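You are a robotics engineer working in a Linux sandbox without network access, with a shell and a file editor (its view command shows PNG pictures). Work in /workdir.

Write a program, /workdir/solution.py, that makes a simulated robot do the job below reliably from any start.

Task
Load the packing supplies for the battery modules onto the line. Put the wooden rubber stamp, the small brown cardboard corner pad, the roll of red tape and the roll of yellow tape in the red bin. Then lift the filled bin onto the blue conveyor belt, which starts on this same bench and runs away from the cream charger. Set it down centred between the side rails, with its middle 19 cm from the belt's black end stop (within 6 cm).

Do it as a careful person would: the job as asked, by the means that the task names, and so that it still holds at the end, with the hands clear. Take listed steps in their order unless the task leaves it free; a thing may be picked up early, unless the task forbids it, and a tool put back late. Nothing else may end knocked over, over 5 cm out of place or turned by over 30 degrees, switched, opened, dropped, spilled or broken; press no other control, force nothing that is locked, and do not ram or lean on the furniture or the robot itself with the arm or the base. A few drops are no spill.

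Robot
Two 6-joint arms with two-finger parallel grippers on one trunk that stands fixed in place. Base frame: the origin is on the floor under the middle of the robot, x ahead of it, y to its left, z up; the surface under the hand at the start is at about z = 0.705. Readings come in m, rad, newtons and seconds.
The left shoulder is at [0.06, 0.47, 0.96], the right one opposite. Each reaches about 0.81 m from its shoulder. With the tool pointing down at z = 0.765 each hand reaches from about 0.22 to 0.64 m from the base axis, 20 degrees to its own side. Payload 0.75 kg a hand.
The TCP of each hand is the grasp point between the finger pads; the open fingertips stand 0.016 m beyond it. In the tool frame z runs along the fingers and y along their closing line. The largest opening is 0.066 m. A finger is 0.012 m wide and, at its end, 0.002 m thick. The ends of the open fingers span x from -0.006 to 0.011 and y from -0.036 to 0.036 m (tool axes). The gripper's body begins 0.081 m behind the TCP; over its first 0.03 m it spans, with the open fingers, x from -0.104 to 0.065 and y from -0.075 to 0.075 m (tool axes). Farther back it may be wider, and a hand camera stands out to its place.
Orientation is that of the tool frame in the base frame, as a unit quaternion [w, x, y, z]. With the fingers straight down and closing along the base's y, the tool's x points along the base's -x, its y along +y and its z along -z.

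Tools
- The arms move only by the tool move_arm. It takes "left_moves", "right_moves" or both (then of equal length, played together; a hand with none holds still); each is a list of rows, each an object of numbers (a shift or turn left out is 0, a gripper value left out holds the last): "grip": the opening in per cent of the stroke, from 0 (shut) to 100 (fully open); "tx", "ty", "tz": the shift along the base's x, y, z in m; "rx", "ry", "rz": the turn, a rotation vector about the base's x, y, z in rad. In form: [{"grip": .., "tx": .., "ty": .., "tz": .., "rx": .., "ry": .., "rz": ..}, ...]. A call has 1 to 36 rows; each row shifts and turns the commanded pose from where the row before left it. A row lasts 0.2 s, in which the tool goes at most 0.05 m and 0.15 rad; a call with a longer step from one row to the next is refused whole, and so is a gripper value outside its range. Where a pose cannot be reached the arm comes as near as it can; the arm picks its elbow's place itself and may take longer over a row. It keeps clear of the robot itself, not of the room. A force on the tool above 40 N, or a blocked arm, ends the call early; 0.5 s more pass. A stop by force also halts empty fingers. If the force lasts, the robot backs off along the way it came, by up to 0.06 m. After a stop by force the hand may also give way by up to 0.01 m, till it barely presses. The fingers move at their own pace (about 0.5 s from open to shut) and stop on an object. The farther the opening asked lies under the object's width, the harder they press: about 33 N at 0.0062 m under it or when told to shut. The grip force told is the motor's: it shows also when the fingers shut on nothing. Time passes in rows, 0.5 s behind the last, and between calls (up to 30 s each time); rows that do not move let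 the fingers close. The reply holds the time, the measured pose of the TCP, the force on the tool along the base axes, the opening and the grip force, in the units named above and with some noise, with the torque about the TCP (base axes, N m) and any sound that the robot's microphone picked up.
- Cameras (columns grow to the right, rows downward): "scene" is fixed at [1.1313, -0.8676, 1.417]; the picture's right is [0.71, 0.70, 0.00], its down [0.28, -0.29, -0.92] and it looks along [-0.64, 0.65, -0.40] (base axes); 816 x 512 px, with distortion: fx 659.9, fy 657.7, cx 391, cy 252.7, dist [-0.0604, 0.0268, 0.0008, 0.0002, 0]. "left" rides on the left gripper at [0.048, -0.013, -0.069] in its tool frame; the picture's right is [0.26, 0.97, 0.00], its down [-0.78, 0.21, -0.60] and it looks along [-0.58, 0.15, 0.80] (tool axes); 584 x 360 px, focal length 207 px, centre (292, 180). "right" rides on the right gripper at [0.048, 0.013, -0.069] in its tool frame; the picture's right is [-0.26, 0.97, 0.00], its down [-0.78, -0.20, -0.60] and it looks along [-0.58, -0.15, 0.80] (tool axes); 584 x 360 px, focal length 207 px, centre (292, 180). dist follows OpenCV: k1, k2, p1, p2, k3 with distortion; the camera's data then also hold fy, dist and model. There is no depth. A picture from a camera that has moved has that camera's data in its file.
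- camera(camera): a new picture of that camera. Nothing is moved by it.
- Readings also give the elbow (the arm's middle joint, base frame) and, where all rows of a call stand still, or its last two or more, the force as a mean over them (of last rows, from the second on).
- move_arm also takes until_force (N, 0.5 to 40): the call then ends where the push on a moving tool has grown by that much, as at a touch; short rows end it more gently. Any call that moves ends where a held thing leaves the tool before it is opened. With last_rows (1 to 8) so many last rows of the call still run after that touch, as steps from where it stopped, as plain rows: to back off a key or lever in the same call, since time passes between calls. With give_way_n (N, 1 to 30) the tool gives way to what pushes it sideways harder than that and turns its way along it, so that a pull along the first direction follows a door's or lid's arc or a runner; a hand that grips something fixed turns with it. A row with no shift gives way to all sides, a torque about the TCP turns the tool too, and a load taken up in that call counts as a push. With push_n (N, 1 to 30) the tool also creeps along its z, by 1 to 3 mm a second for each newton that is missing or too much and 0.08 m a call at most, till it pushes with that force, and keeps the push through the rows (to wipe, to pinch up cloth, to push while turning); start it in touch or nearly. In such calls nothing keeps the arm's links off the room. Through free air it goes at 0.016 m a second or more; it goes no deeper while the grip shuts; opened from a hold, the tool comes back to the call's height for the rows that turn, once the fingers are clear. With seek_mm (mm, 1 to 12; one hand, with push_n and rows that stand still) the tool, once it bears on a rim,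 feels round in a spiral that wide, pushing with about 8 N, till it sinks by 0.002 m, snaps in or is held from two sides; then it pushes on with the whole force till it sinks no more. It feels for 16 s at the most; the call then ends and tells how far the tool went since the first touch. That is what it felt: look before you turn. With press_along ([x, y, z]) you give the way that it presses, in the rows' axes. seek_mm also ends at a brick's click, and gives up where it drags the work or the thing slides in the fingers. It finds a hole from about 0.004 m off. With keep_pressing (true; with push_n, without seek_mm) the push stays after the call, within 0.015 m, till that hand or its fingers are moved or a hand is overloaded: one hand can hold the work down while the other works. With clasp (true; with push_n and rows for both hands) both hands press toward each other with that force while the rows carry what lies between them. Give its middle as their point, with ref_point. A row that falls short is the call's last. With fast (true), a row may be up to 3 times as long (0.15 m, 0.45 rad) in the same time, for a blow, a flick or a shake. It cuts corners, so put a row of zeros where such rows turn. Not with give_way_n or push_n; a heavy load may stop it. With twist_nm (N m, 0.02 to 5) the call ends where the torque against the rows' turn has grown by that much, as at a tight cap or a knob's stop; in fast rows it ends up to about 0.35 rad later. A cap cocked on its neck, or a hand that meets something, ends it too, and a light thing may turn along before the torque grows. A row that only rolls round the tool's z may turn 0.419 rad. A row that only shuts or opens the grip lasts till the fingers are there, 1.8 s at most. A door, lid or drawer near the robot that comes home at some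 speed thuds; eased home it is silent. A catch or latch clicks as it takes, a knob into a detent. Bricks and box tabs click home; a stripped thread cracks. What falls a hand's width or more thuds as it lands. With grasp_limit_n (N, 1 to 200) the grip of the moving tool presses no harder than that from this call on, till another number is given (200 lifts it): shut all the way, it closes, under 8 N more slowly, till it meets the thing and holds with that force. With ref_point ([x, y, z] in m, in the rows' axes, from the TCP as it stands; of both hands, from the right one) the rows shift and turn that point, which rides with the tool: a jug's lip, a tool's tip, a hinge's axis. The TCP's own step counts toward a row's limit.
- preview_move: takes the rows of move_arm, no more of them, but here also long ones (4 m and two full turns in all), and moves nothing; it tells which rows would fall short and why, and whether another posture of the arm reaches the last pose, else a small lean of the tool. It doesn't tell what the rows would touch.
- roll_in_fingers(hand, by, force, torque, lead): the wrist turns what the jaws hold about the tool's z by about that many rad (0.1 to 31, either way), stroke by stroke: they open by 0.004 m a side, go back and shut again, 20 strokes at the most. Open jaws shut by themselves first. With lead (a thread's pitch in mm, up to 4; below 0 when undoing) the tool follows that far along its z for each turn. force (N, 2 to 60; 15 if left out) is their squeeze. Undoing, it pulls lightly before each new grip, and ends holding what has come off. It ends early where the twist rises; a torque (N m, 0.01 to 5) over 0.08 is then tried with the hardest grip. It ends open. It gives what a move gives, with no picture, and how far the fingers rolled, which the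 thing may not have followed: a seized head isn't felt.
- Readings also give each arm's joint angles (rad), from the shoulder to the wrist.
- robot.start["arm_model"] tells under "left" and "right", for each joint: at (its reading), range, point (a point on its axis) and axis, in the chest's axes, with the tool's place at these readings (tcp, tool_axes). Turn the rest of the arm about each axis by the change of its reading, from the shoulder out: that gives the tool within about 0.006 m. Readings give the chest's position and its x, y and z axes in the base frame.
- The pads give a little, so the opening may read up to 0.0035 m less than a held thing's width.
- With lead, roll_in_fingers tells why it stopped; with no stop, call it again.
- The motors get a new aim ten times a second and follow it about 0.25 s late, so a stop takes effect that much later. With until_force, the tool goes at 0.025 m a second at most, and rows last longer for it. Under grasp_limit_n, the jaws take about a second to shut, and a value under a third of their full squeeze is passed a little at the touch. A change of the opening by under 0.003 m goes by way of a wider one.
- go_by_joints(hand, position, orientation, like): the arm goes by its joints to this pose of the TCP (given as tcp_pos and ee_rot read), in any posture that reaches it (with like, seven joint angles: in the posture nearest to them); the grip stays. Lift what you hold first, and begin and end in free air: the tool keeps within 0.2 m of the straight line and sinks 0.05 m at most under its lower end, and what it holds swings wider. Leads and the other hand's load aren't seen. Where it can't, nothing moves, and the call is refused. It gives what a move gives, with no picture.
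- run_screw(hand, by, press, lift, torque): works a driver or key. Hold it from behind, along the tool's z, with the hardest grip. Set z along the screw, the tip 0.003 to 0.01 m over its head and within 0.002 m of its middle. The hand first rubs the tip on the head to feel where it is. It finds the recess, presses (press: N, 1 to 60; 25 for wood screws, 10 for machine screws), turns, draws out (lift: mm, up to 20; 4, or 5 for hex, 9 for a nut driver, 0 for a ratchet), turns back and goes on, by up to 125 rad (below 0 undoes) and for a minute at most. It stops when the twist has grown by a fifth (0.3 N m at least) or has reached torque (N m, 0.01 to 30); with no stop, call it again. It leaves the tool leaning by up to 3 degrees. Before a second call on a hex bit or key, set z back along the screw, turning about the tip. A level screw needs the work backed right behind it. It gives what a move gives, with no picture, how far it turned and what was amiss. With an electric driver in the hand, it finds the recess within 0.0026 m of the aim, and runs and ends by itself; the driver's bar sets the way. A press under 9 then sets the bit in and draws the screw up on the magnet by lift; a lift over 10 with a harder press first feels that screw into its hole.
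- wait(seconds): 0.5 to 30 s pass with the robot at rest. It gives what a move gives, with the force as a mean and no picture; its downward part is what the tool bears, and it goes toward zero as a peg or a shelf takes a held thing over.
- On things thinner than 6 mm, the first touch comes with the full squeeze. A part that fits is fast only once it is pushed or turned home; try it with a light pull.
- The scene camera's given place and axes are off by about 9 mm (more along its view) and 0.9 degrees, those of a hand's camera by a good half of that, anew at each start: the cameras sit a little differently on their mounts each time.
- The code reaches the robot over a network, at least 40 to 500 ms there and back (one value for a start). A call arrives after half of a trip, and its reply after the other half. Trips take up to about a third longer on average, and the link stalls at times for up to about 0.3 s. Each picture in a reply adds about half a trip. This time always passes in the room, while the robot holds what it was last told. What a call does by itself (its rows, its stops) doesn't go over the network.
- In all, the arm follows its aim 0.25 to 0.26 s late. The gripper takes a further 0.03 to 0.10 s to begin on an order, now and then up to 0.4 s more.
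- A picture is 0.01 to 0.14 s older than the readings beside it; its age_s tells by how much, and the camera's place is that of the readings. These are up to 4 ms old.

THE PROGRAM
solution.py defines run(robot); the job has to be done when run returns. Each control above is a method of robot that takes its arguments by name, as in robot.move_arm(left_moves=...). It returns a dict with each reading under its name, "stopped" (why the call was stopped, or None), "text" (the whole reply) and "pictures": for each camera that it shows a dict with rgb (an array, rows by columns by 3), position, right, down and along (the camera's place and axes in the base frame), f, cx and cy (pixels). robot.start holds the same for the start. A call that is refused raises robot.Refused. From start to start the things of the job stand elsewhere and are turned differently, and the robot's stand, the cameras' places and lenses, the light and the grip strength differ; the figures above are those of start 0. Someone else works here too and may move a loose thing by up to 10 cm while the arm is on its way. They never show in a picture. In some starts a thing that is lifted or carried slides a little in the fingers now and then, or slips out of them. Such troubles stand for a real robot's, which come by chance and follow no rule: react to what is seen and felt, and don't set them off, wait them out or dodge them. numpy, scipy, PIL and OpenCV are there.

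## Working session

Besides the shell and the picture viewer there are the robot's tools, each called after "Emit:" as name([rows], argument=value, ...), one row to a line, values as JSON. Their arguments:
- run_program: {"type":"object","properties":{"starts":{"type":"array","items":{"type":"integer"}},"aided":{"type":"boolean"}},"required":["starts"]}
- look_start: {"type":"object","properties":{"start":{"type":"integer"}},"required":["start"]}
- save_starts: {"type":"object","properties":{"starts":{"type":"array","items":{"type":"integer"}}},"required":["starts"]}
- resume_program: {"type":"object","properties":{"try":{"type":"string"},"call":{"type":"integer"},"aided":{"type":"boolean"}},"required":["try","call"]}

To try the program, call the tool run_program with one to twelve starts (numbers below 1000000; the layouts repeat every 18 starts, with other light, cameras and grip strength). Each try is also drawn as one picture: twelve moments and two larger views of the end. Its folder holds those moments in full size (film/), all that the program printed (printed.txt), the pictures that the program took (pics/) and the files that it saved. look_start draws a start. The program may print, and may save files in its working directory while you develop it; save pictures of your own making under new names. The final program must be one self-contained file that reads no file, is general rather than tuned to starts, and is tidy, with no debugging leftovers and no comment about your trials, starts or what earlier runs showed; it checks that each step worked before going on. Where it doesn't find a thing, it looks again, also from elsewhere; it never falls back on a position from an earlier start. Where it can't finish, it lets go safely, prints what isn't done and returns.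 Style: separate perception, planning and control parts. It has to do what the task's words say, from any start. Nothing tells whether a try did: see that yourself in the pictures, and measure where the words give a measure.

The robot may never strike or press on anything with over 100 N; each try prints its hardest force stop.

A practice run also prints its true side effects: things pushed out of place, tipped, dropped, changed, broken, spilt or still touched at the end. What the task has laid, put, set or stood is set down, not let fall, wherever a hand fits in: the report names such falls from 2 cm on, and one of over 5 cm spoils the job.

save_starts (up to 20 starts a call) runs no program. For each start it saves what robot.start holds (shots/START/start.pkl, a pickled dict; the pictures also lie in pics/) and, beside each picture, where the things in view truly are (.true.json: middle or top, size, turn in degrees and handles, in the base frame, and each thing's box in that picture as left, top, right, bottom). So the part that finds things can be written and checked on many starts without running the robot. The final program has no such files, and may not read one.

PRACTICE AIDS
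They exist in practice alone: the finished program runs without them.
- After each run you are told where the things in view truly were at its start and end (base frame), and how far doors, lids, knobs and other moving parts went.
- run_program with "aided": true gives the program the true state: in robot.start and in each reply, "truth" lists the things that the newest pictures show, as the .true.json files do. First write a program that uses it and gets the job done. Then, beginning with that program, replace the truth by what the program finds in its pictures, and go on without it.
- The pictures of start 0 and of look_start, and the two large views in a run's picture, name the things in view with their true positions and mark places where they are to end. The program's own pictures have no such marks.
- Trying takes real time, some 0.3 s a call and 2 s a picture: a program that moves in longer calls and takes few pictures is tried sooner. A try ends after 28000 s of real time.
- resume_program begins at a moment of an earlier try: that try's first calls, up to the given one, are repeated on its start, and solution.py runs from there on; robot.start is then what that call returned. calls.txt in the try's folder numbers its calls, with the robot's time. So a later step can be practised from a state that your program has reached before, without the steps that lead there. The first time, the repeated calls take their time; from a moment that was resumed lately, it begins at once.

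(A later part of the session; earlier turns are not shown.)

```bash
cd /workdir/dev; cat parts/d_planning*
```

```text
# ======================================================================================
# Planning
# ======================================================================================

YAW_COUNT = 24
YAWS = np.arange(YAW_COUNT) * 2 * np.pi / YAW_COUNT
HANDOVER_COST = 3.0
WANTED_GAP = 0.014
TRAVEL_GAP = 0.025

# Where the bin is filled, in the pallet's frame, and where each supply goes best in it: along the base's x and y from its middle.
LOADING_PLACE = (-0.075, 0.115, PALLET_HEIGHT)
PACKING = {"rubber stamp": (-0.105, -0.045), "corner pad": (0.055, 0.0), "red tape": (-0.075, 0.04), "yellow tape": (-0.02, -0.03)}

Plan = namedtuple("Plan", "hand grip cost")
Plan.__doc__ = "Which hand takes a thing, and the tool's pose in the thing's frame."


def tool_pose(settings):
    """Tool poses from x, y, z, yaw, sideways lean, and tilt about the closing line."""
    settings = np.asarray(settings, float)
    turn = Rotation.from_euler("ZXY", settings[..., 3:].reshape(-1, 3)).as_rotvec()
    return pose(settings[..., :3], turn.reshape(settings[..., 3:].shape)) @ FINGERS_DOWN


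def posture(hand, tools):
    """The wrist's distance from the shoulder, its bend, the forearm's roll and the tool's spin."""
    pointing, closing = tools[..., :3, 2], tools[..., :3, 1]
    reach = origin(tools) - WRIST_LENGTH * pointing - hand.chain.shoulder
    distance, sideways = norm(reach, axis=-1), unit(np.cross(Z, reach))
    stretch = np.minimum(distance / ARM_LENGTH, 1)[..., None]
    forearm = unit(reach) * stretch + np.cross(sideways, unit(reach)) * np.sqrt(1 - stretch ** 2)
    hinge = unit(np.cross(forearm, pointing))
    bend, roll = np.arccos(np.clip([dot(forearm, pointing), dot(hinge, sideways)], -1, 1))
    return distance, bend, roll, np.arctan2(dot(np.cross(closing, hinge), pointing), dot(hinge, closing))


def settings_of(hand, tool):
    """The inverse of tool_pose, with the yaw counted the way that the wrist can turn."""
    yaw, lean, tilt = Rotation.from_matrix((tool @ FINGERS_DOWN)[:3, :3]).as_euler("ZXY")
    reach = origin(tool) - hand.chain.shoulder
    rough_yaw = np.arctan2(reach[1], reach[0]) + posture(hand, tool)[3]
    return np.r_[origin(tool), rough_yaw + wrap(yaw - rough_yaw), lean, tilt]


def excess(value, start, scale):
    """A cost that begins at start, is 1 a scale farther, and has no end beyond one scale and a half."""
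    over = np.maximum((value - start) / scale, 0)
    return np.where(over > 1.5, np.inf, over ** 2)


def strain(hand, tools, with_spin=True):
    """How near the arm is to its limits."""
    distance, bend, roll, spin = posture(hand, tools)
    cost = (excess(distance, 0.545, 0.02) + excess(bend, 27 * DEG, -10 * DEG) + excess(bend, 105 * DEG, 10 * DEG)
            + excess(roll, 60 * DEG, 25 * DEG))
    return cost + excess(abs(spin), 140 * DEG, 15 * DEG) + 0.05 * spin ** 2 if with_spin else cost


def within_reach(hand, tools):
    """The poses, tilted about the TCP by the least that lets the arm reach them."""
    tilts = np.array(sorted(steps(40 * DEG, DEG), key=abs))
    position = origin(tools)[:, None]
    tilted = turned_about(position, unit(np.cross(Z, position - hand.chain.shoulder)) * tilts[:, None]) @ tools[:, None]
    return tilted[np.arange(len(tools)), np.isfinite(strain(hand, tilted, with_spin=False)).argmax(1)]


def detour(hand, tools):
    """A small cost that settles near ties in favour of the pose that the hand is at."""
    turn = norm(tools[..., :3, :3] - hand.tool[:3, :3], axis=(-2, -1))
    return np.minimum(0.5, turn + 10 * norm((origin(tools) - origin(hand.tool))[..., :2], axis=-1))


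def crowding(gap, wanted=WANTED_GAP):
    return 4 * excess(gap, wanted, -(wanted + 0.0025) / 1.5)


class Room:
    """The free distance from any point to what stands about. Each piece counts from its top down to the bench."""
    LOW, HIGH, CELL, CAP = np.array([0.1, -0.72, BENCH_Z]), np.array([0.95, 0.82, 0.96]), 0.003, 0.04

    def __init__(self, world, *leave_out):
        axes = [np.arange(low, high, self.CELL) for low, high in zip(self.LOW, self.HIGH)]
        self.field = np.empty([len(axis) for axis in axes], np.float16)
        self.field[:] = np.minimum(axes[2] - BENCH_Z, self.CAP)
        for piece in [ROBOT_BASE] + [piece for thing in world.placed(*leave_out) for piece in thing.pieces()]:
            low, high = (np.clip((bound - self.LOW) / self.CELL, 0, None).astype(int)
                         for bound in (piece.min(0) - self.CAP, piece.max(0) + self.CAP + self.CELL))
            part = slice(low[0], high[0]), slice(low[1], high[1]), slice(0, high[2])
            xs, ys, zs = (axis[cut] for axis, cut in zip(axes, part))
            beside = footprint_distance(piece, np.stack(np.meshgrid(xs, ys, indexing="ij"), -1))[..., None]
            above = zs - piece[:, 2].max()
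            self.field[part] = np.minimum(self.field[part], np.where(above > 0, np.hypot(np.maximum(beside, 0), above), beside))

    def clearance(self, frames, points, floor=-np.inf):
        """The least free distance of the points at each of the frames; a floor under them does not count."""
        floor = np.broadcast_to(floor, frames.shape[:-2]).reshape(-1, 1)
        flat, gaps = frames.reshape(-1, 4, 4), [np.empty(0)]
        for i in range(0, len(flat), 2000):
            moved = transform(flat[i:i + 2000], points)
            moved[..., 2] = np.maximum(moved[..., 2], floor[i:i + 2000] + WANTED_GAP)
            cells = ((moved - self.LOW) / self.CELL + 0.5).astype(int)
            gaps.append(self.field.ravel()[np.ravel_multi_index(np.moveaxis(cells, -1, 0), self.field.shape, mode="clip")].min(1))
        return np.concatenate(gaps).reshape(frames.shape[:-2])


def handling(hand, room, frames, grips, opening):
    """The cost of having the open hand at each grip on a thing that stands at each of the frames."""
    skin, costs = gripper_shape(hand.sign, opening).skin, [np.empty((0, len(grips)))]
    flat = frames.reshape(-1, 4, 4)
    for i in range(0, len(flat), 200):
        tools = flat[i:i + 200, None] @ grips
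        cost = strain(hand, tools)
        able = np.isfinite(cost)
        cost[able] += crowding(room.clearance(tools[able], skin, flat[i + able.nonzero()[0], 2, 3]))
        costs.append(cost)
    return np.vstack(costs).reshape(frames.shape[:-2] + (len(grips),))


# ---- The supplies

def grips_on(shape):
    """The tool poses, in a supply's frame, at which it may be taken, and how awkward each is."""
    handle = shape.handle
    point, yaw, lean, tilt, shift = combinations(
        range(len(handle.points)), handle.yaws, steps(handle.max_lean, 8 * DEG), steps(40 * DEG, 10 * DEG), steps(handle.slack, 0.003)).T
    points = np.array(handle.points)[point.astype(int)]
    lift = np.outer(0.35 * handle.opening * abs(np.sin(lean)), Z)
    grips = tool_pose(np.c_[points + lift, yaw, lean, tilt]) @ pose(np.outer(shift, Y) - (PAD_MIDDLE_X, 0, FINGER_REACH - handle.depth))
    return grips, (tilt / (30 * DEG)) ** 2 + (lean / (9 * DEG)) ** 2 + (shift / 0.004) ** 2 + (points[:, 0] / 0.025) ** 2


def slots_in_bin(world, item):
    """Places for the item in the bin's frame, on its floor or on a flat thing in it, and how unwelcome each is."""
    piles = [origin(inv(world.bin.frame) @ other.frame) + other.shape.height * Z for other in world.riding_on(world.bin)[1:]
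             if other is not item and other.shape.is_flat]
    places = np.vstack([combinations(steps(0.06, 0.012), steps(0.12, 0.012), [BIN_WALL]), *piles])
    offsets = places @ world.bin.frame[:2, :3].T - PACKING[item.name]
    return places, norm(offsets, axis=1) / 0.03 + 4 * (places[:, 2] > 2 * BIN_WALL)


def handover_spots(world):
    """Places on the pallet's boards, in its frame, that both hands may reach."""
    places = combinations(np.add.outer(np.mean(PALLET_BOARDS, axis=1), steps(0.03, 0.015)).ravel(), steps(0.16, 0.02), [PALLET_HEIGHT])
    positions = transform(world.pallet.frame, places)
    usable = footprint_distance(np.vstack(world.bin.pieces()), positions) > 0.03
    for hand in world.hands.values():
        usable &= norm((positions - hand.chain.shoulder)[:, :2], axis=1) < 0.71
    return places[usable]


class Transfer:
    """The ways of bringing one supply into the bin: directly, or by a spot where the other hand takes it over."""

    def __init__(self, world, item):
        self.world, self.item, shape = world, item, item.shape
        slots, unwelcome = slots_in_bin(world, item)
        self.slots, self.spots = (level_pose(places[:, None], YAWS) for places in (slots, handover_spots(world)))
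        self.grips, awkwardness = grips_on(shape)
        room = Room(world, item)
        setting = {hand: self._setting_costs(hand, room, self.grips) for hand in world.hands.values()}
        onward = np.full(self.spots.shape[:2], np.inf)
        for costs in setting.values():
            finish = awkwardness + (costs[:len(slots)] + unwelcome[:, None, None]).min((0, 1))
            onward = np.minimum(onward, (costs[len(slots):] + finish).min(-1))
        onward = np.tile(onward.reshape(-1, shape.symmetry, YAW_COUNT // shape.symmetry).min(1), shape.symmetry)
        self.rest_costs = np.vstack([np.outer(unwelcome, np.ones(YAW_COUNT)), onward + HANDOVER_COST])
        self.grip_costs = {hand: awkwardness + (costs + self.rest_costs[..., None]).min((0, 1)) for hand, costs in setting.items()}

    def _rests(self):
        return np.vstack([self.world.bin.frame @ self.slots, self.world.pallet.frame @ self.spots])

    def _setting_costs(self, hand, room, grips):
        """The cost of setting the item down, by place, yaw and grip."""
        rests, shape = self._rests(), self.item.shape
        crowded = crowding(room.clearance(rests, shape.skin, rests[..., 2, 3]))
        costs, fits = np.repeat(crowded[..., None], len(grips), -1), np.isfinite(crowded)
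        costs[fits] += handling(hand, room, rests[fits], grips, shape.handle.opening)
        return costs

    def pick(self):
        """The best hand and grip for the item as it stands now."""
        room, shape, plans = Room(self.world, self.item), self.item.shape, []
        grips = level_pose((0, 0, 0), YAWS[::YAW_COUNT // shape.symmetry])[:, None] @ self.grips
        for hand, onward in self.grip_costs.items():
            costs = handling(hand, room, self.item.frame, grips.reshape(-1, 4, 4), shape.handle.opening).reshape(grips.shape[:2])
            costs += onward + detour(hand, self.item.frame @ grips)
            plans.append(Plan(hand, grips.reshape(-1, 4, 4)[costs.argmin()], costs.min()))
        return min(plans, key=lambda plan: plan.cost)

    def place(self, hand):
        """The best pose for setting down the item as the hand holds it now, and its cost."""
        rests, grip = self._rests(), inv(hand.hold)
        costs = self._setting_costs(hand, Room(self.world, self.item), grip[None])[..., 0] + self.rest_costs + detour(hand, rests @ grip)
        return rests.reshape(-1, 4, 4)[costs.argmin()], costs.min()


# ---- Ways through the air

def between(*stations, pace=0.02):
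    """Rows of settings from station to station, at most a pace apart in place and four paces in angle."""
    legs = [np.linspace(a, b, 2 + int(max(norm(b[:3] - a[:3]), norm(b[3:] - a[3:]) / 4) / pace))[1:] for a, b in zip(stations, stations[1:])]
    return np.vstack(legs)


def straight_way(hand, goal, pace):
    return within_reach(hand, tool_pose(between(settings_of(hand, hand.tool), settings_of(hand, goal), pace=pace)))


def way_over(world, hand, goal):
    """Up, across at the least height that is clear for the hand and its load, and down to the goal."""
    room, skin = Room(world, hand.held), gripper_shape(hand.sign, FULL_OPENING).skin
    if hand.held:
        skin = np.vstack([skin, transform(hand.hold, hand.held.shape.skin)])
    start, end = settings_of(hand, hand.tool), settings_of(hand, goal)
    for height in min(start[2], end[2]) + np.arange(0, 0.35, 0.01):
        first, last = (np.r_[station[:2], max(height, station[2]), station[3:]] for station in (start, end))
        if room.clearance(within_reach(hand, tool_pose(between(first, first, last, pace=0.01))), skin).min() > TRAVEL_GAP:
            break
    return within_reach(hand, tool_pose(between(start, first, last, end)))


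def viewpoints(world, thing):
    """Hands and tool poses to look for a thing from: over its last place first, then all over the bench."""
    places = combinations((0.36, 0.52), steps(0.42, 0.21), [1.0])
    if thing.frame is not None:
        last = np.r_[origin(thing.frame)[:2], 1.0]
        places = np.vstack([last, places[np.argsort(norm(places - last, axis=1))]])
    for turn in (0, np.pi / 2):
        for place in places:
            hand = min(world.hands.values(), key=lambda hand: norm(place - hand.chain.shoulder))
            reach = place - hand.chain.shoulder
            position = hand.chain.shoulder + reach * np.clip(norm(reach), 0.33, 0.52) / norm(reach)
            yield hand, tool_pose([*position, np.arctan2(reach[1], reach[0]) + turn * hand.sign, 0, 0])


# ---- The bin

def bin_goals(world):
    """Where the bin is to stand next: on the pallet while it is filled, then on the belt. Either end may lead."""
    if world.bin_is_full:
        return world.conveyor.frame @ level_pose(BELT_HEIGHT * Z, np.array([0, np.pi]))
    return world.pallet.frame @ level_pose(LOADING_PLACE, np.array([-np.pi, np.pi]) / 2)


def bin_is_at_goal(world):
    """Whether the bin stands at one of its goals; on the belt it has to be closer across than along."""
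    slack = (0.012, 0.025) if world.bin_is_full else (0.025, 0.025)
    errors = [twist_between(goal, world.bin.frame) for goal in bin_goals(world)]
    return any((abs(error[3:5]) < slack).all() and abs(error[2]) < 10 * DEG for error in errors)


def bin_grips():
    """Grips on the long walls. They lean outward, as the wall gives way under the load by that much."""
    side, flip, offset, tilt = combinations((-1, 1), (-1, 1), steps(0.02, 0.02), steps(21 * DEG, 7 * DEG)).T
    position = np.c_[side * (BIN_X - BIN_WALL / 2), offset, np.full(len(side), BIN_HEIGHT - BIN_GRIP_DEPTH)]
    return tool_pose(np.c_[position, flip * np.pi / 2, side * flip * BIN_SAG, tilt]), (tilt / (18 * DEG)) ** 2 + (offset / 0.02) ** 2


def plan_carry(world, hand, grips, grip_costs):
    """The best of the grips for bringing the bin to one of its goals, the bin's poses on the way, and the cost."""
    room = Room(world, *world.riding_on(world.bin))
    position = origin(world.bin.frame)
    start, floor = np.r_[position, heading(world.bin.frame)], world.floor_at(position[:2], world.bin)
    aside_x, aside_y, turned, lift = combinations(steps(0.12, 0.03), steps(0.16, 0.04), (0, 0.5, 0.8, 1), (0.025, 0.04, 0.07, 0.11)).T
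    options = []
    for goal in bin_goals(world):
        end = np.r_[origin(goal), start[3] + wrap(heading(goal) - start[3])]
        stations = np.tile([start, (start + end) / 2, end], (len(lift), 1, 1))
        stations[:, 1] += np.c_[aside_x, aside_y, 0 * lift, (turned - 0.5) * (end[3] - start[3])]
        stations[..., 2] = max(floor, end[2]) + lift[:, None]
        samples = np.vstack([np.linspace(stations[:, i], stations[:, i + 1], 12) for i in (0, 1)])
        crowded = crowding(room.clearance(level_pose(samples[..., :3], samples[..., 3]), BIN.skin), TRAVEL_GAP)
        length = norm(np.diff(stations * (1, 1, 1, 0.1), axis=1), axis=-1).sum(1)
        costs = (crowded.max(0) + crowded.mean(0) + lift / 0.025 + length / 0.1)[:, None] + grip_costs
        costs += handling(hand, room, goal, grips, BIN.handle.opening)
        for station in stations.swapaxes(0, 1):
            costs += strain(hand, level_pose(station[:, :3], station[:, 3])[:, None] @ grips) / 2
        for way, grip in zip(*np.unravel_index(np.argsort(costs, axis=None)[:min(400, np.isfinite(costs).sum())], costs.shape)):
            rows = between(start, *stations[way], end, pace=0.012)
            frames = level_pose(rows[:, :3], rows[:, 3])
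            if np.isfinite(strain(hand, frames @ grips[grip])).all():
                options.append((grips[grip], frames, costs[way, grip]))
                break
    return min(options, key=lambda option: option[2], default=(None, None, np.inf))


def plan_bin_grip(world):
    grips, awkwardness = bin_grips()
    room, plans = Room(world, world.bin), []
    for hand in world.hands.values():
        costs = awkwardness + handling(hand, room, world.bin.frame, grips, BIN.handle.opening) + detour(hand, world.bin.frame @ grips)
        able = np.isfinite(costs)
        grip, _, cost = plan_carry(world, hand, grips[able], costs[able])
        plans.append(Plan(hand, grip, cost))
    return min(plans, key=lambda plan: plan.cost)
```

```bash
cd /workdir/dev; cat parts/e_control* parts/f_job*
```

```text
# ======================================================================================
# Control
# ======================================================================================

class Setback(Exception):
    """A step did not work. The job goes on from what is seen and felt then."""


class Driver:
    """Brings the grippers to true poses in spite of the joints' friction, and feeds readings and pictures to the world."""
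    ROW_KEYS = "rx", "ry", "rz", "tx", "ty", "tz"

    def __init__(self, robot, world):
        self.robot, self.world, self.reading = robot, world, robot.start
        self.senses = {hand: np.ones(6) for hand in world.hands.values()}

    def picture(self, name):
        return self.robot.camera(camera=name)["pictures"][name]

    def look(self, hand, focus=None):
        self.world.digest(self.picture(hand.side), hand, focus)

    def overlook(self, focus=None):
        self.world.digest(self.picture("scene"), self.world.scene, focus)

    def check_carried_bin(self, hand):
        if not self.world.digest_carried_bin(self.picture("scene"), hand):
            raise Setback("the bin is not seen in the hand")

    def play(self, hand, rows):
        for i in range(0, len(rows), 36):
            try:
                self.reading = self.robot.move_arm(**{hand.side + "_moves": rows[i:i + 36]})
            except self.robot.Refused as refusal:
                raise Setback(f"a move was refused ({refusal})") from refusal
            self.world.read(self.reading)
            if self.reading["stopped"]:
                raise Setback(f"the {hand.side} arm was stopped ({self.reading['stopped']})")

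    def grip(self, hand, opening):
        self.play(hand, [{"grip": min(100.0, 100 * opening / FULL_OPENING)}])

    def follow(self, hand, way):
        """Run through the true tool poses, leading each joint by its lag."""
        senses, rows = self.senses[hand], []
        angles = farthest = hand.angles + hand.error
        aim = self._aim(hand, angles, hand.tool)
        for goal in way:
            angles = hand.chain.inverse(goal, angles)
            senses[(angles - farthest) * senses < -0.0008] *= -1
            farthest = np.where((angles - farthest) * senses > 0, angles, farthest)
            last, aim = aim, self._aim(hand, angles, goal)
            twist = twist_between(last, aim)
            count = 1 + int(max(norm(twist[:3]) / 0.14, norm(twist[3:]) / 0.04))
            rows += [dict(zip(self.ROW_KEYS, (twist / count).tolist()))] * count
        self.play(hand, rows)

    def _aim(self, hand, angles, tool):
        """The command under which the joints, coming the way they last went, rest at these true angles."""
        lever = norm((origin(tool) - hand.chain.shoulder)[:2])
        sag = np.array([0, 0.04 * lever, 0.009, 0, 0, 0])
        friction = 0.9 * np.array([0.003, 0.04 * lever, 0.011, 0.003, 0.005, 0.005])
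        return hand.chain.forward(angles - hand.error - sag + friction * self.senses[hand])[0]

    def travel(self, hand, goal):
        self.follow(hand, way_over(self.world, hand, goal))

    def approach(self, hand, goal, tolerance=np.inf):
        """Go slowly and straight to the goal, then correct what is left till it is within the tolerance."""
        goal = within_reach(hand, goal[None])[0]
        self.follow(hand, straight_way(hand, goal, 0.008))
        for _ in range(3):
            if mismatch(hand.tool, goal) > tolerance:
                self.follow(hand, [goal])

    def descend(self, hand, goal):
        """Come down to a pose at or near touch, without pushing on against anything that is in the way."""
        self.approach(hand, goal)
        if 0.002 < mismatch(hand.tool, goal) < 0.008:
            self.follow(hand, [goal])

    def rise(self, hand, height):
        self.follow(hand, straight_way(hand, raised(hand.tool, height), 0.01))


# ======================================================================================
# The job
# ======================================================================================

# Tool settings from which each hand's camera overlooks its side of the bench. It waits at the last one.
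LOOKOUTS = {"left": [(0.36, 0.16, 1.05, -20 * DEG, 0, 0), (0.5, 0.38, 1.03, -90 * DEG, 0, 0), (0.38, 0.44, 1.03, 0, 0, 0)],
            "right": [(0.33, -0.2, 1.03, 0, 0, 0), (0.42, -0.2, 1.0, 90 * DEG, 0, 0), (0.42, -0.36, 0.98, 90 * DEG, 0, 0),
                      (0.34, -0.42, 0.98, 0, 0, 0)]}
MOST_STEPS, MOST_SETBACKS = 70, 16
HIGH_LOOK, LOW_LOOK = 0.09, 0.035


class Unfinished(Exception):
    """The job cannot be finished."""


class Job:
    """Takes one step at a time, each chosen from the present state of the world."""

    def __init__(self, robot):
        self.start = robot.start
        self.world = World(robot.start)
        self.driver = Driver(robot, self.world)

    def do(self):
        self.survey()
        setbacks = 0
        for _ in range(MOST_STEPS):
            try:
                if self.step():
                    return
            except Setback as setback:
                print(f"Setback: {setback}.")
                setbacks += 1
                if setbacks > MOST_SETBACKS:
                    raise Unfinished("too many steps did not work") from setback
                self.recover()
        raise Unfinished("it took too many steps")

    def step(self):
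        """Do the next thing that is to be done; tell whether the whole job is."""
        world = self.world
        busy = [hand for hand in world.hands.values() if hand.held]
        lost = [thing for thing in world.things if thing.missing]
        waiting = [item for item in world.supplies if not world.is_in_bin(item)]
        if busy and busy[0].held is world.bin:
            self.carry_bin(busy[0])
        elif busy:
            self.put_down(busy[0])
        elif lost:
            self.search(lost[0])
        elif not bin_is_at_goal(world):
            self.take(world.bin, lambda: plan_bin_grip(world), BIN_GRIP_DEPTH)
        elif waiting:
            self.take(waiting[0], Transfer(world, waiting[0]).pick)
        else:
            return self.confirm()
        return False

    # ---- Looking

    def survey(self):
        world, driver = self.world, self.driver
        shots = []
        for side, hand in world.hands.items():
            pictures = [self.start["pictures"][side]]
            shots.append((self.start, pictures[0], hand))
            for lookout in LOOKOUTS[side]:
                driver.travel(hand, tool_pose(lookout))
                pictures.append(driver.picture(side))
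                shots.append((driver.reading, pictures[-1], hand))
            hand.calibrate(pictures)
        overview = driver.reading, driver.picture("scene"), world.scene
        for order in ([overview, *shots], [*shots, overview]):
            world.doubt()
            for reading, picture, camera in order:
                world.read(reading)
                world.digest(picture, camera)

    def search(self, thing):
        self.driver.overlook(thing)
        for hand, tool in viewpoints(self.world, thing):
            if not thing.missing:
                return
            self.clear_way_for(hand)
            self.driver.travel(hand, tool)
            self.driver.grip(hand, FULL_OPENING)
            self.driver.look(hand, thing)
        if thing.missing:
            raise Unfinished(f"the {thing.name} was not found")

    def inspect(self, hand, thing):
        self.driver.look(hand, thing)
        if not thing.seen:
            thing.missing = True
            raise Setback(f"the {thing.name} is not where it was")

    def confirm(self):
        self.clear_way_for(None)
        self.driver.look(self.world.hands["left"], self.world.bin)
        self.driver.overlook(self.world.bin)
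        return self.world.bin_is_full and bin_is_at_goal(self.world) and not any(thing.missing for thing in self.world.things)

    # ---- Handling

    def clear_way_for(self, hand):
        for other in self.world.hands.values():
            parked = tool_pose(LOOKOUTS[other.side][-1])
            if other is not hand and mismatch(other.tool, parked) > 0.04:
                self.driver.travel(other, parked)

    def take(self, thing, choose, standing_out=0.0):
        """Grip the thing as choose() advises; it is asked anew after each look from above."""
        driver, shape = self.driver, thing.shape
        looked = None
        for _ in range(5):
            hand, grip, cost = choose()
            if not np.isfinite(cost):
                raise Unfinished(f"no hand can take the {thing.name}")
            above = within_reach(hand, raised(thing.frame @ grip, standing_out + HIGH_LOOK)[None])[0]
            if hand is looked and mismatch(hand.tool, above) < 0.025:
                break
            self.clear_way_for(hand)
            driver.travel(hand, above)
            driver.grip(hand, shape.handle.opening)
            self.inspect(hand, thing)
            looked = hand
            if thing.shape is not shape:
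                return
        else:
            raise Setback(f"the {thing.name} does not stay in one place")
        driver.approach(hand, raised(thing.frame @ grip, standing_out + LOW_LOOK), 0.004)
        planned = thing.frame
        self.inspect(hand, thing)
        if mismatch(planned, thing.frame) > 0.015:
            raise Setback(f"the {thing.name} has moved")
        driver.approach(hand, raised(thing.frame @ grip, standing_out + 0.022), 0.0015)
        driver.descend(hand, thing.frame @ grip)
        if mismatch(hand.tool, thing.frame @ grip) > 0.009:
            raise Setback(f"the hand did not get down to the {thing.name}")
        driver.picture(hand.side)
        driver.grip(hand, 0)
        self.world.take(hand, thing)
        self.check_hold(hand)
        driver.rise(hand, 0.02)
        self.check_hold(hand)
        driver.picture(hand.side)

    def check_hold(self, hand):
        if not hand.feels_load:
            raise Setback(f"the {hand.held.name} is not in the hand")

    def put_down(self, hand):
        world, driver, item = self.world, self.driver, hand.held
        transfer = Transfer(world, item)
        for attempt in range(5):
            rest, cost = transfer.place(hand)
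            if not np.isfinite(cost):
                raise Unfinished(f"there is no place to put the {item.name}")
            in_bin = footprint_distance(np.vstack(world.bin.pieces()), origin(rest)) < 0
            above = within_reach(hand, raised(rest @ inv(hand.hold), BIN_HEIGHT + TRAVEL_GAP if in_bin else 0.05)[None])[0]
            if attempt and mismatch(hand.tool, above) < 0.02:
                break
            driver.travel(hand, above)
            self.check_hold(hand)
            driver.overlook(world.bin)
            driver.look(hand)
        self.set_down(hand, rest)
        driver.look(hand, item)

    def set_down(self, hand, rest):
        driver, goal = self.driver, rest @ inv(hand.hold)
        driver.approach(hand, raised(goal, 0.015), 0.003)
        driver.descend(hand, raised(goal, -0.002))
        self.check_hold(hand)
        self.release(hand)

    def release(self, hand):
        self.driver.grip(hand, hand.held.shape.handle.opening)
        self.world.let_go(hand)
        self.driver.rise(hand, HIGH_LOOK)

    def carry_bin(self, hand):
        """Carry the bin low and level, measuring again and again how it hangs in the hand."""
        world, driver = self.world, self.driver
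        driver.check_carried_bin(hand)
        _, way, cost = plan_carry(world, hand, inv(hand.hold)[None], 0)
        if not np.isfinite(cost):
            raise Unfinished("there is no way for the bin")
        aloft = way[:np.flatnonzero(way[:, 2, 3] > way[:, 2, 3].max() - 1e-6)[-1] + 1]
        for stretch in np.array_split(aloft, 1 + len(aloft) // 12):
            driver.follow(hand, stretch @ inv(hand.hold))
            self.check_hold(hand)
            driver.check_carried_bin(hand)
        driver.approach(hand, raised(way[-1], 0.02) @ inv(hand.hold), 0.004)
        driver.check_carried_bin(hand)
        self.set_down(hand, min(bin_goals(world), key=lambda goal: mismatch(goal, way[-1])))
        driver.overlook(world.bin)
        driver.look(hand, world.bin)

    def recover(self):
        """After a setback, write off what has left a hand and lift the empty hands clear."""
        for hand in self.world.hands.values():
            if hand.held and not hand.feels_load:
                thing = hand.held
                self.release(hand)
                thing.missing = True
                self.driver.look(hand, thing)
            elif not hand.held and origin(hand.tool)[2] < 0.9:
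                self.driver.rise(hand, 0.05)


def run(robot):
    job = Job(robot)
    try:
        job.do()
    except Unfinished as reason:
        print(f"Not done: {reason}.")
```

```bash
cd /workdir/dev; cat harness.py build.py sub.py; cat t4.py t2.py; cat tools.py replay.py
```

```text
import pickle as _pickle, time as _time
_LOG, _TRUE, _TRACE, _print = [], {}, [], print
def _say(*a): _TRACE.append(' '.join(map(str, a)))
def print(*a): _say('PRINT', *a); _print(*a)
def _parse(T, out):
    for t in T:
        n = t['name']
        if 'loading' in n: out['conveyor'] = pose((*t['top'][:2], BENCH_Z)); out['charger'] = pose((t['top'][0], t['top'][1] - 0.92, BENCH_Z))
        if 'centre' not in t or 'size' not in t: continue
        F = level_pose(np.r_[t['centre'][:2], t['foot_top_z'][0]], np.radians(t['yaw'] - (90 if 'pallet' in n else 0)))
        k = 'pallet' if 'pallet' in n else 'red bin' if 'bin' in n else 'rubber stamp' if 'stamp' in n else 'corner pad' if 'pad' in n else 'tape' if 'tape' in n else None
        if k == 'tape': out.setdefault('tapes', []).append(F)
        elif k: out[k] = F
def _errors(w):
    o = []
    for t in w.things:
        F = _TRUE.get(t.name)
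        if 'tape' in t.name and t.frame is not None and _TRUE.get('tapes'): F = min(_TRUE['tapes'], key=lambda F: norm(origin(F) - origin(t.frame)))
        nm = t.name.split()[0][:3] if 'tape' in t.name else t.name.split()[-1][:3]
        if t.frame is None or t.missing: o.append(nm + '?')
        elif F is not None and t.seen:
            e = twist_between(F, t.frame); k = t.shape.symmetry
            o.append('%s(%.0f,%.0f,%.0f;%.0f)' % (nm, *(e[3:] * 1e3), wrap(e[2] * k) / k / DEG * (k < 24)))
        elif t.seen: o.append(nm)
    return ' '.join(o)
class _Rob:
    def __init__(s, r): s.r = r; s.start = r.start; s.Refused = r.Refused; _parse(r.start.get('truth', []), _TRUE); _LOG.append(('start', {}, r.start))
    def __getattr__(s, n):
        def f(**k):
            r = getattr(s.r, n)(**k); _LOG.append((n, k, r))
            if r.get('truth'): _TRUE.pop('tapes', None); _parse(r['truth'], _TRUE)
            if r.get('stopped'): _say('   [%d] STOP' % (len(_LOG) - 1), r['text'].replace('\n', ' | ')[:700])
            for line in r['text'].split('\n'):
                if 'sound' in line.lower() or 'heard' in line.lower(): _say('   [%d] %s' % (len(_LOG) - 1, line))
            return r
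        return f
def _wrap(cls, name, after):
    if not hasattr(cls, name): return
    old = getattr(cls, name)
    def new(s, *a, **k):
        r = old(s, *a, **k); after(s, r, *a, **k); return r
    setattr(cls, name, new)
def _v(x, f='%.1f'): return '(' + ','.join(f % v for v in x) + ')'
_wrap(World, 'digest', lambda w, r, pic, cam, focus=None: _say('   [%d] look %s %s: %s' % (len(_LOG) - 1, getattr(cam, 'side', 'scene'), focus.name if focus else '', _errors(w))))
def _moved(tag):
    def f(d, r, hand, goal, *a, **k):
        e = twist_between(goal, hand.tool)
        _say('   [%d] %s %s %s err %s %s F %s' % (len(_LOG) - 1, tag, hand.side, _v(settings_of(hand, goal) / [1, 1, 1, DEG, DEG, DEG], '%.3g'), _v(e[3:] * 1e3), _v(e[:3] / DEG), _v(d.reading[hand.side + '_ft_force'], '%.0f')))
    return f
for _n in ('travel', 'approach', 'descend'): _wrap(Driver, _n, _moved(_n))
_wrap(Driver, 'grip', lambda d, r, hand, o: _say('   [%d] grip %s %.3f -> %.4f %.0f N' % (len(_LOG) - 1, hand.side, o, hand.opening, d.reading[hand.side + '_gripper_force'])))
def _wrap_plan(name):
    old = globals()[name]
    def new(*a, **k):
        t0 = _time.time(); r = old(*a, **k)
        _say('  %s %.0fs' % (name, _time.time() - t0), (r.hand.side, '%.1f' % r.cost) if isinstance(r, Plan) else ''); return r
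    globals()[name] = new
for _n in ('plan_bin_grip',): _wrap_plan(_n)
def _gap(tr, hand, T, F): return 1e3 * Room(tr.world, tr.item).clearance(T, gripper_shape(hand.sign, tr.item.shape.handle.opening).skin, F[2, 3])
_wrap(Transfer, 'pick', lambda tr, r: _say('  pick', tr.item.name, r.hand.side, 'cost %.1f gap %.0f' % (r.cost, _gap(tr, r.hand, tr.item.frame @ r.grip, tr.item.frame)), _v(origin(r.grip) * 1e3, '%.0f')))
_wrap(Transfer, 'place', lambda tr, r, hand: _say('  place', tr.item.name, hand.side, 'cost %.1f gap %.0f' % (r[1], _gap(tr, hand, r[0] @ inv(hand.hold), r[0])), _v(origin(r[0]), '%.3f')))
_wrap(World, 'digest_carried_bin', lambda w, r, pic, hand: _say('      bin in hand', r, 'tilt', _v(w.bin.frame[:2, 2] / DEG), 'z %.3f' % w.bin.frame[2, 3], 'grip', _v(origin(inv(hand.hold)) * 1e3, '%.0f')))
_run = run
def run(robot):
    t0 = _time.time()
    try: _run(_Rob(robot))
    finally:
        _pickle.dump(_LOG, open('log.pkl', 'wb')); open('trace.txt', 'w').write('\n'.join(_TRACE) + '\n'); _print('calls', len(_LOG), 'real %.0f s' % (_time.time() - t0), 'cpu %.0f' % _time.process_time())
import glob,sys
src=''.join(open(f).read() for f in sorted(glob.glob('/workdir/dev/parts/[a-z]_*.py'))).rstrip()+'\n'
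open('/workdir/dev/core.py','w').write(src)
if len(sys.argv)>1:
    open('/workdir/solution.py','w').write(src+''.join('\n\n'+open('/workdir/dev/'+a).read() for a in sys.argv[1:] if a!='clean'))
def sub(f,a,b):
    f={'g':'a_geometry','m':'b_models','p':'c_perception','l':'d_planning','c':'e_control','j':'f_job'}[f]; f=f'/workdir/dev/parts/{f}.py'
    s=open(f).read(); assert s.count(a)==1,(s.count(a),a); open(f,'w').write(s.replace(a,b))
from tools import *
from lay import top
def tw(s):
    st=load(s); L=layout(s); w=World(st)
    for t in w.things: t.frame=L[t.name].copy(); t.missing=False
    return w
def desc(w,h,T,room,op,floor):
    p=posture(h,T); e=settings_of(h,T)
    return '(%.2f,%.2f) yaw%4.0f lean%3.0f tilt%3.0f d%.3f bend%3.0f roll%3.0f spin%4.0f gap%3.0f'%(*e[:2],*(e[3:]/DEG),p[0],*(np.array(p[1:])/DEG),1e3*room.clearance(T,gripper_shape(h.sign,op).skin,floor))
def sim(s):
    w=tw(s); t0=time.time(); print('== layout',s)
    def carry():
        p=plan_bin_grip(w)
        if p.grip is None: print('  NO BIN PLAN'); return False
        g,fr,c=plan_carry(w,p.hand,p.grip[None],np.zeros(1)); room=Room(w,*w.riding_on(w.bin))
        gaps=room.clearance(fr,BIN.skin); k=abs(fr[:,2,3]-fr[:,2,3].max())<1e-6
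        print('  bin %s %.1f'%(p.hand.side[0],p.cost),desc(w,p.hand,w.bin.frame@g,Room(w,w.bin),BIN.handle.opening,0),'| lift %.3f gap %.0f turn %.0f dmax %.3f'%(fr[:,2,3].max()-.771,gaps[k].min()*1e3,wrap(heading(fr[-1])-heading(fr[0]))/DEG,posture(p.hand,fr@g)[0].max()),origin(g).round(3).tolist())
        w.move(w.bin,fr[-1]); return True
    carry()
    for it in w.supplies:
        for leg in range(3):
            tr=Transfer(w,it); p=tr.pick()
            if not np.isfinite(p.cost): print('  NO PLAN',it.name); break
            room=Room(w,it); op=it.shape.handle.opening; a=desc(w,p.hand,it.frame@p.grip,room,op,it.frame[2,3])
            p.hand.hold=inv(p.grip); F=tr.place(p.hand)[0]; it.frame=F
            print('  %-6s %s %4.1f'%(it.name[:6],p.hand.side[0],p.cost),a,'->',desc(w,p.hand,F@p.grip,room,op,F[2,3]),((origin(F)-origin(w.bin.frame))*1e3).round() if w.is_in_bin(it) else '')
            if w.is_in_bin(it): break
    im=top({t.name:t.frame for t in w.things},S=400)
    carry(); print('  %.0fs'%(time.time()-t0),flush=True); return im
if __name__=='__main__':
    for s in map(int,sys.argv[1:]): sim(s)
from tools import *
def true_world(s,st=None):
    st=st or load(s); L=layout(s); w=World(st)
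    for h in w.hands.values(): h.calibrate([st['pictures'][h.side]])
    for t in w.things:
        t.frame=L[t.name]; t.missing=False; w.estimator.fade(t,0,sigmas(.01,.01,.2,.2))
    return w,st,L
if __name__=='__main__':
  ims=[]
  for s in map(int,sys.argv[1:]):
    w,st,L=true_world(s)
    for n,c in(('scene',w.scene),('right',w.hands['right'])):
        v=w.digest(st['pictures'][n],c); print(s,n,errors(w,L),[np.array(v.evidence(t,w._screens()))*100 for t in w.things])
        if n=='scene':
            print(w._search(v,w.pallet,PALLET,pose((.03,.04,0))@L['pallet'],.09,.17)[0])
            ims.append(draw(w,st['pictures'][n],c,1.2,True)[150:]); ims.append(cv2.resize(np.dstack([v.cues[5]*255]*3).astype(np.uint8),None,fx=1.2,fy=1.2)[150:])
  sheet(ims,2)
import pickle, json, time, sys, numpy as np, cv2
import core
from core import *
np.set_printoptions(suppress=True,precision=1,linewidth=180)
def load(s): return pickle.load(open(f'/workdir/shots/{s}/start.pkl','rb'))
def parse(T,out=None):
    out={} if out is None else out
    tapes=[]
    for t in T:
        n=t['name']
        if 'loading' in n: out['conveyor']=pose((*t['top'][:2],BENCH_Z)); out['charger']=pose((t['top'][0],t['top'][1]-0.92,BENCH_Z))
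        if 'centre' not in t or 'size' not in t: continue
        F=level_pose(np.r_[t['centre'][:2],t['foot_top_z'][0]],np.radians(t['yaw']-(90 if 'pallet' in n else 0)))
        k='pallet' if 'pallet' in n else 'red bin' if 'bin' in n else 'rubber stamp' if 'stamp' in n else 'corner pad' if 'pad' in n else ('yellow tape' if F[2,3]>0.75 else 'red tape') if 'tape' in n else None
        if k: out[k]=F
    return out
def layout(s):
    out={}
    for c in('scene','left','right'): parse(json.load(open(f'/workdir/shots/{s%18}/pics/000_{c}.true.json'))['things'],out)
    if 'pallet' not in out: out['pallet']=pose((out['yellow tape'][0,3]+0.06,out['yellow tape'][1,3]+0.17,BENCH_Z))
    if 'conveyor' not in out: out['conveyor']=pose((0.515,0.47,BENCH_Z)); out['charger']=pose((0.515,-0.45,BENCH_Z))
    return out
def errors(w,L,only=False):
    o=[]
    for t in w.things:
        if only and not t.seen: continue
        if t.frame is None or t.name not in L: o.append(t.name.split()[-1][:3]+' --'); continue
        e=twist_between(L[t.name],t.frame); k=t.shape.symmetry; y=wrap(e[2]*k)/k/DEG*(k<24)
        o.append('%s%s(%.0f,%.0f,%.0f;%.0f)'%(t.name.split()[0][:3] if 'tape' in t.name else t.name.split()[-1][:3],'?' if t.missing else '*' if t.seen else '',*(e[3:]*1e3),y))
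    return ' '.join(o)
def draw(w,pic,cam,scale=1.5,robot=False):
    v=View(pic,cam); im=cv2.resize(pic['rgb'],None,fx=scale,fy=scale,interpolation=cv2.INTER_CUBIC)
    for t in w.placed()+(w._robot if robot else []):
        e=v.outline(t,w._screens())[0] if t.shape.cue or len(t.shape.marks) else None
        if e is None:
            P=transform(t.frame,t.shape.creases[:,0]); q=v.project(P); q=q[v.holds(q)]; ok=np.ones(len(q),int)*2
        elif len(e.points): q=e.pixels; ok=v.match(e,3)[1]
        else: continue
        for p,o in zip(q,ok): cv2.circle(im,tuple(np.round(((p+.5)*scale-.5)*8).astype(int)),9,[(255,0,255),(0,255,0),(0,200,255)][int(o)],-1,shift=3)
    return im
def sheet(ims,cols,name='/workdir/dev/z.png'):
    h,w=max(i.shape[0] for i in ims),max(i.shape[1] for i in ims); ims=[np.pad(i,((0,h-i.shape[0]),(0,w-i.shape[1]),(0,0))) for i in ims]
    ims+=[0*ims[0]]*(-len(ims)%cols); cv2.imwrite(name,np.vstack([np.hstack(ims[i:i+cols]) for i in range(0,len(ims),cols)])[...,::-1])
import pickle,sys,glob,time
import numpy as np, cv2
from tools import layout,sheet,draw
G={}
exec(open('/workdir/dev/core.py').read()+'\n'+open('/workdir/dev/harness.py').read(),G)
class Done(BaseException): pass
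class Fake:
    class Refused(Exception): pass
    def __init__(s,log,stop=None): s.log=log; s.i=0; s.start=log[0][2]; s.stop=stop or len(log)-1
    def __getattr__(s,n):
        def f(**k):
            s.i+=1
            if s.i>s.stop: raise Done()
            if s.log[s.i][0]!=n: print('DIVERGED at',s.i,n,s.log[s.i][0]); raise Done()
            return s.log[s.i][2]
        return f
def getlog(run,s): return pickle.load(open(f'/workdir/runs/{int(run):03d}_start{s}/log.pkl','rb'))
def job(run,s,stop=None):
    log=getlog(run,s); G['_TRUE'].clear(); G['_LOG'].clear(); G['_TRACE'].clear(); G['_TRUE'].update(layout(s))
    return G['Job'](G['_Rob'](Fake(log,stop))),log
```

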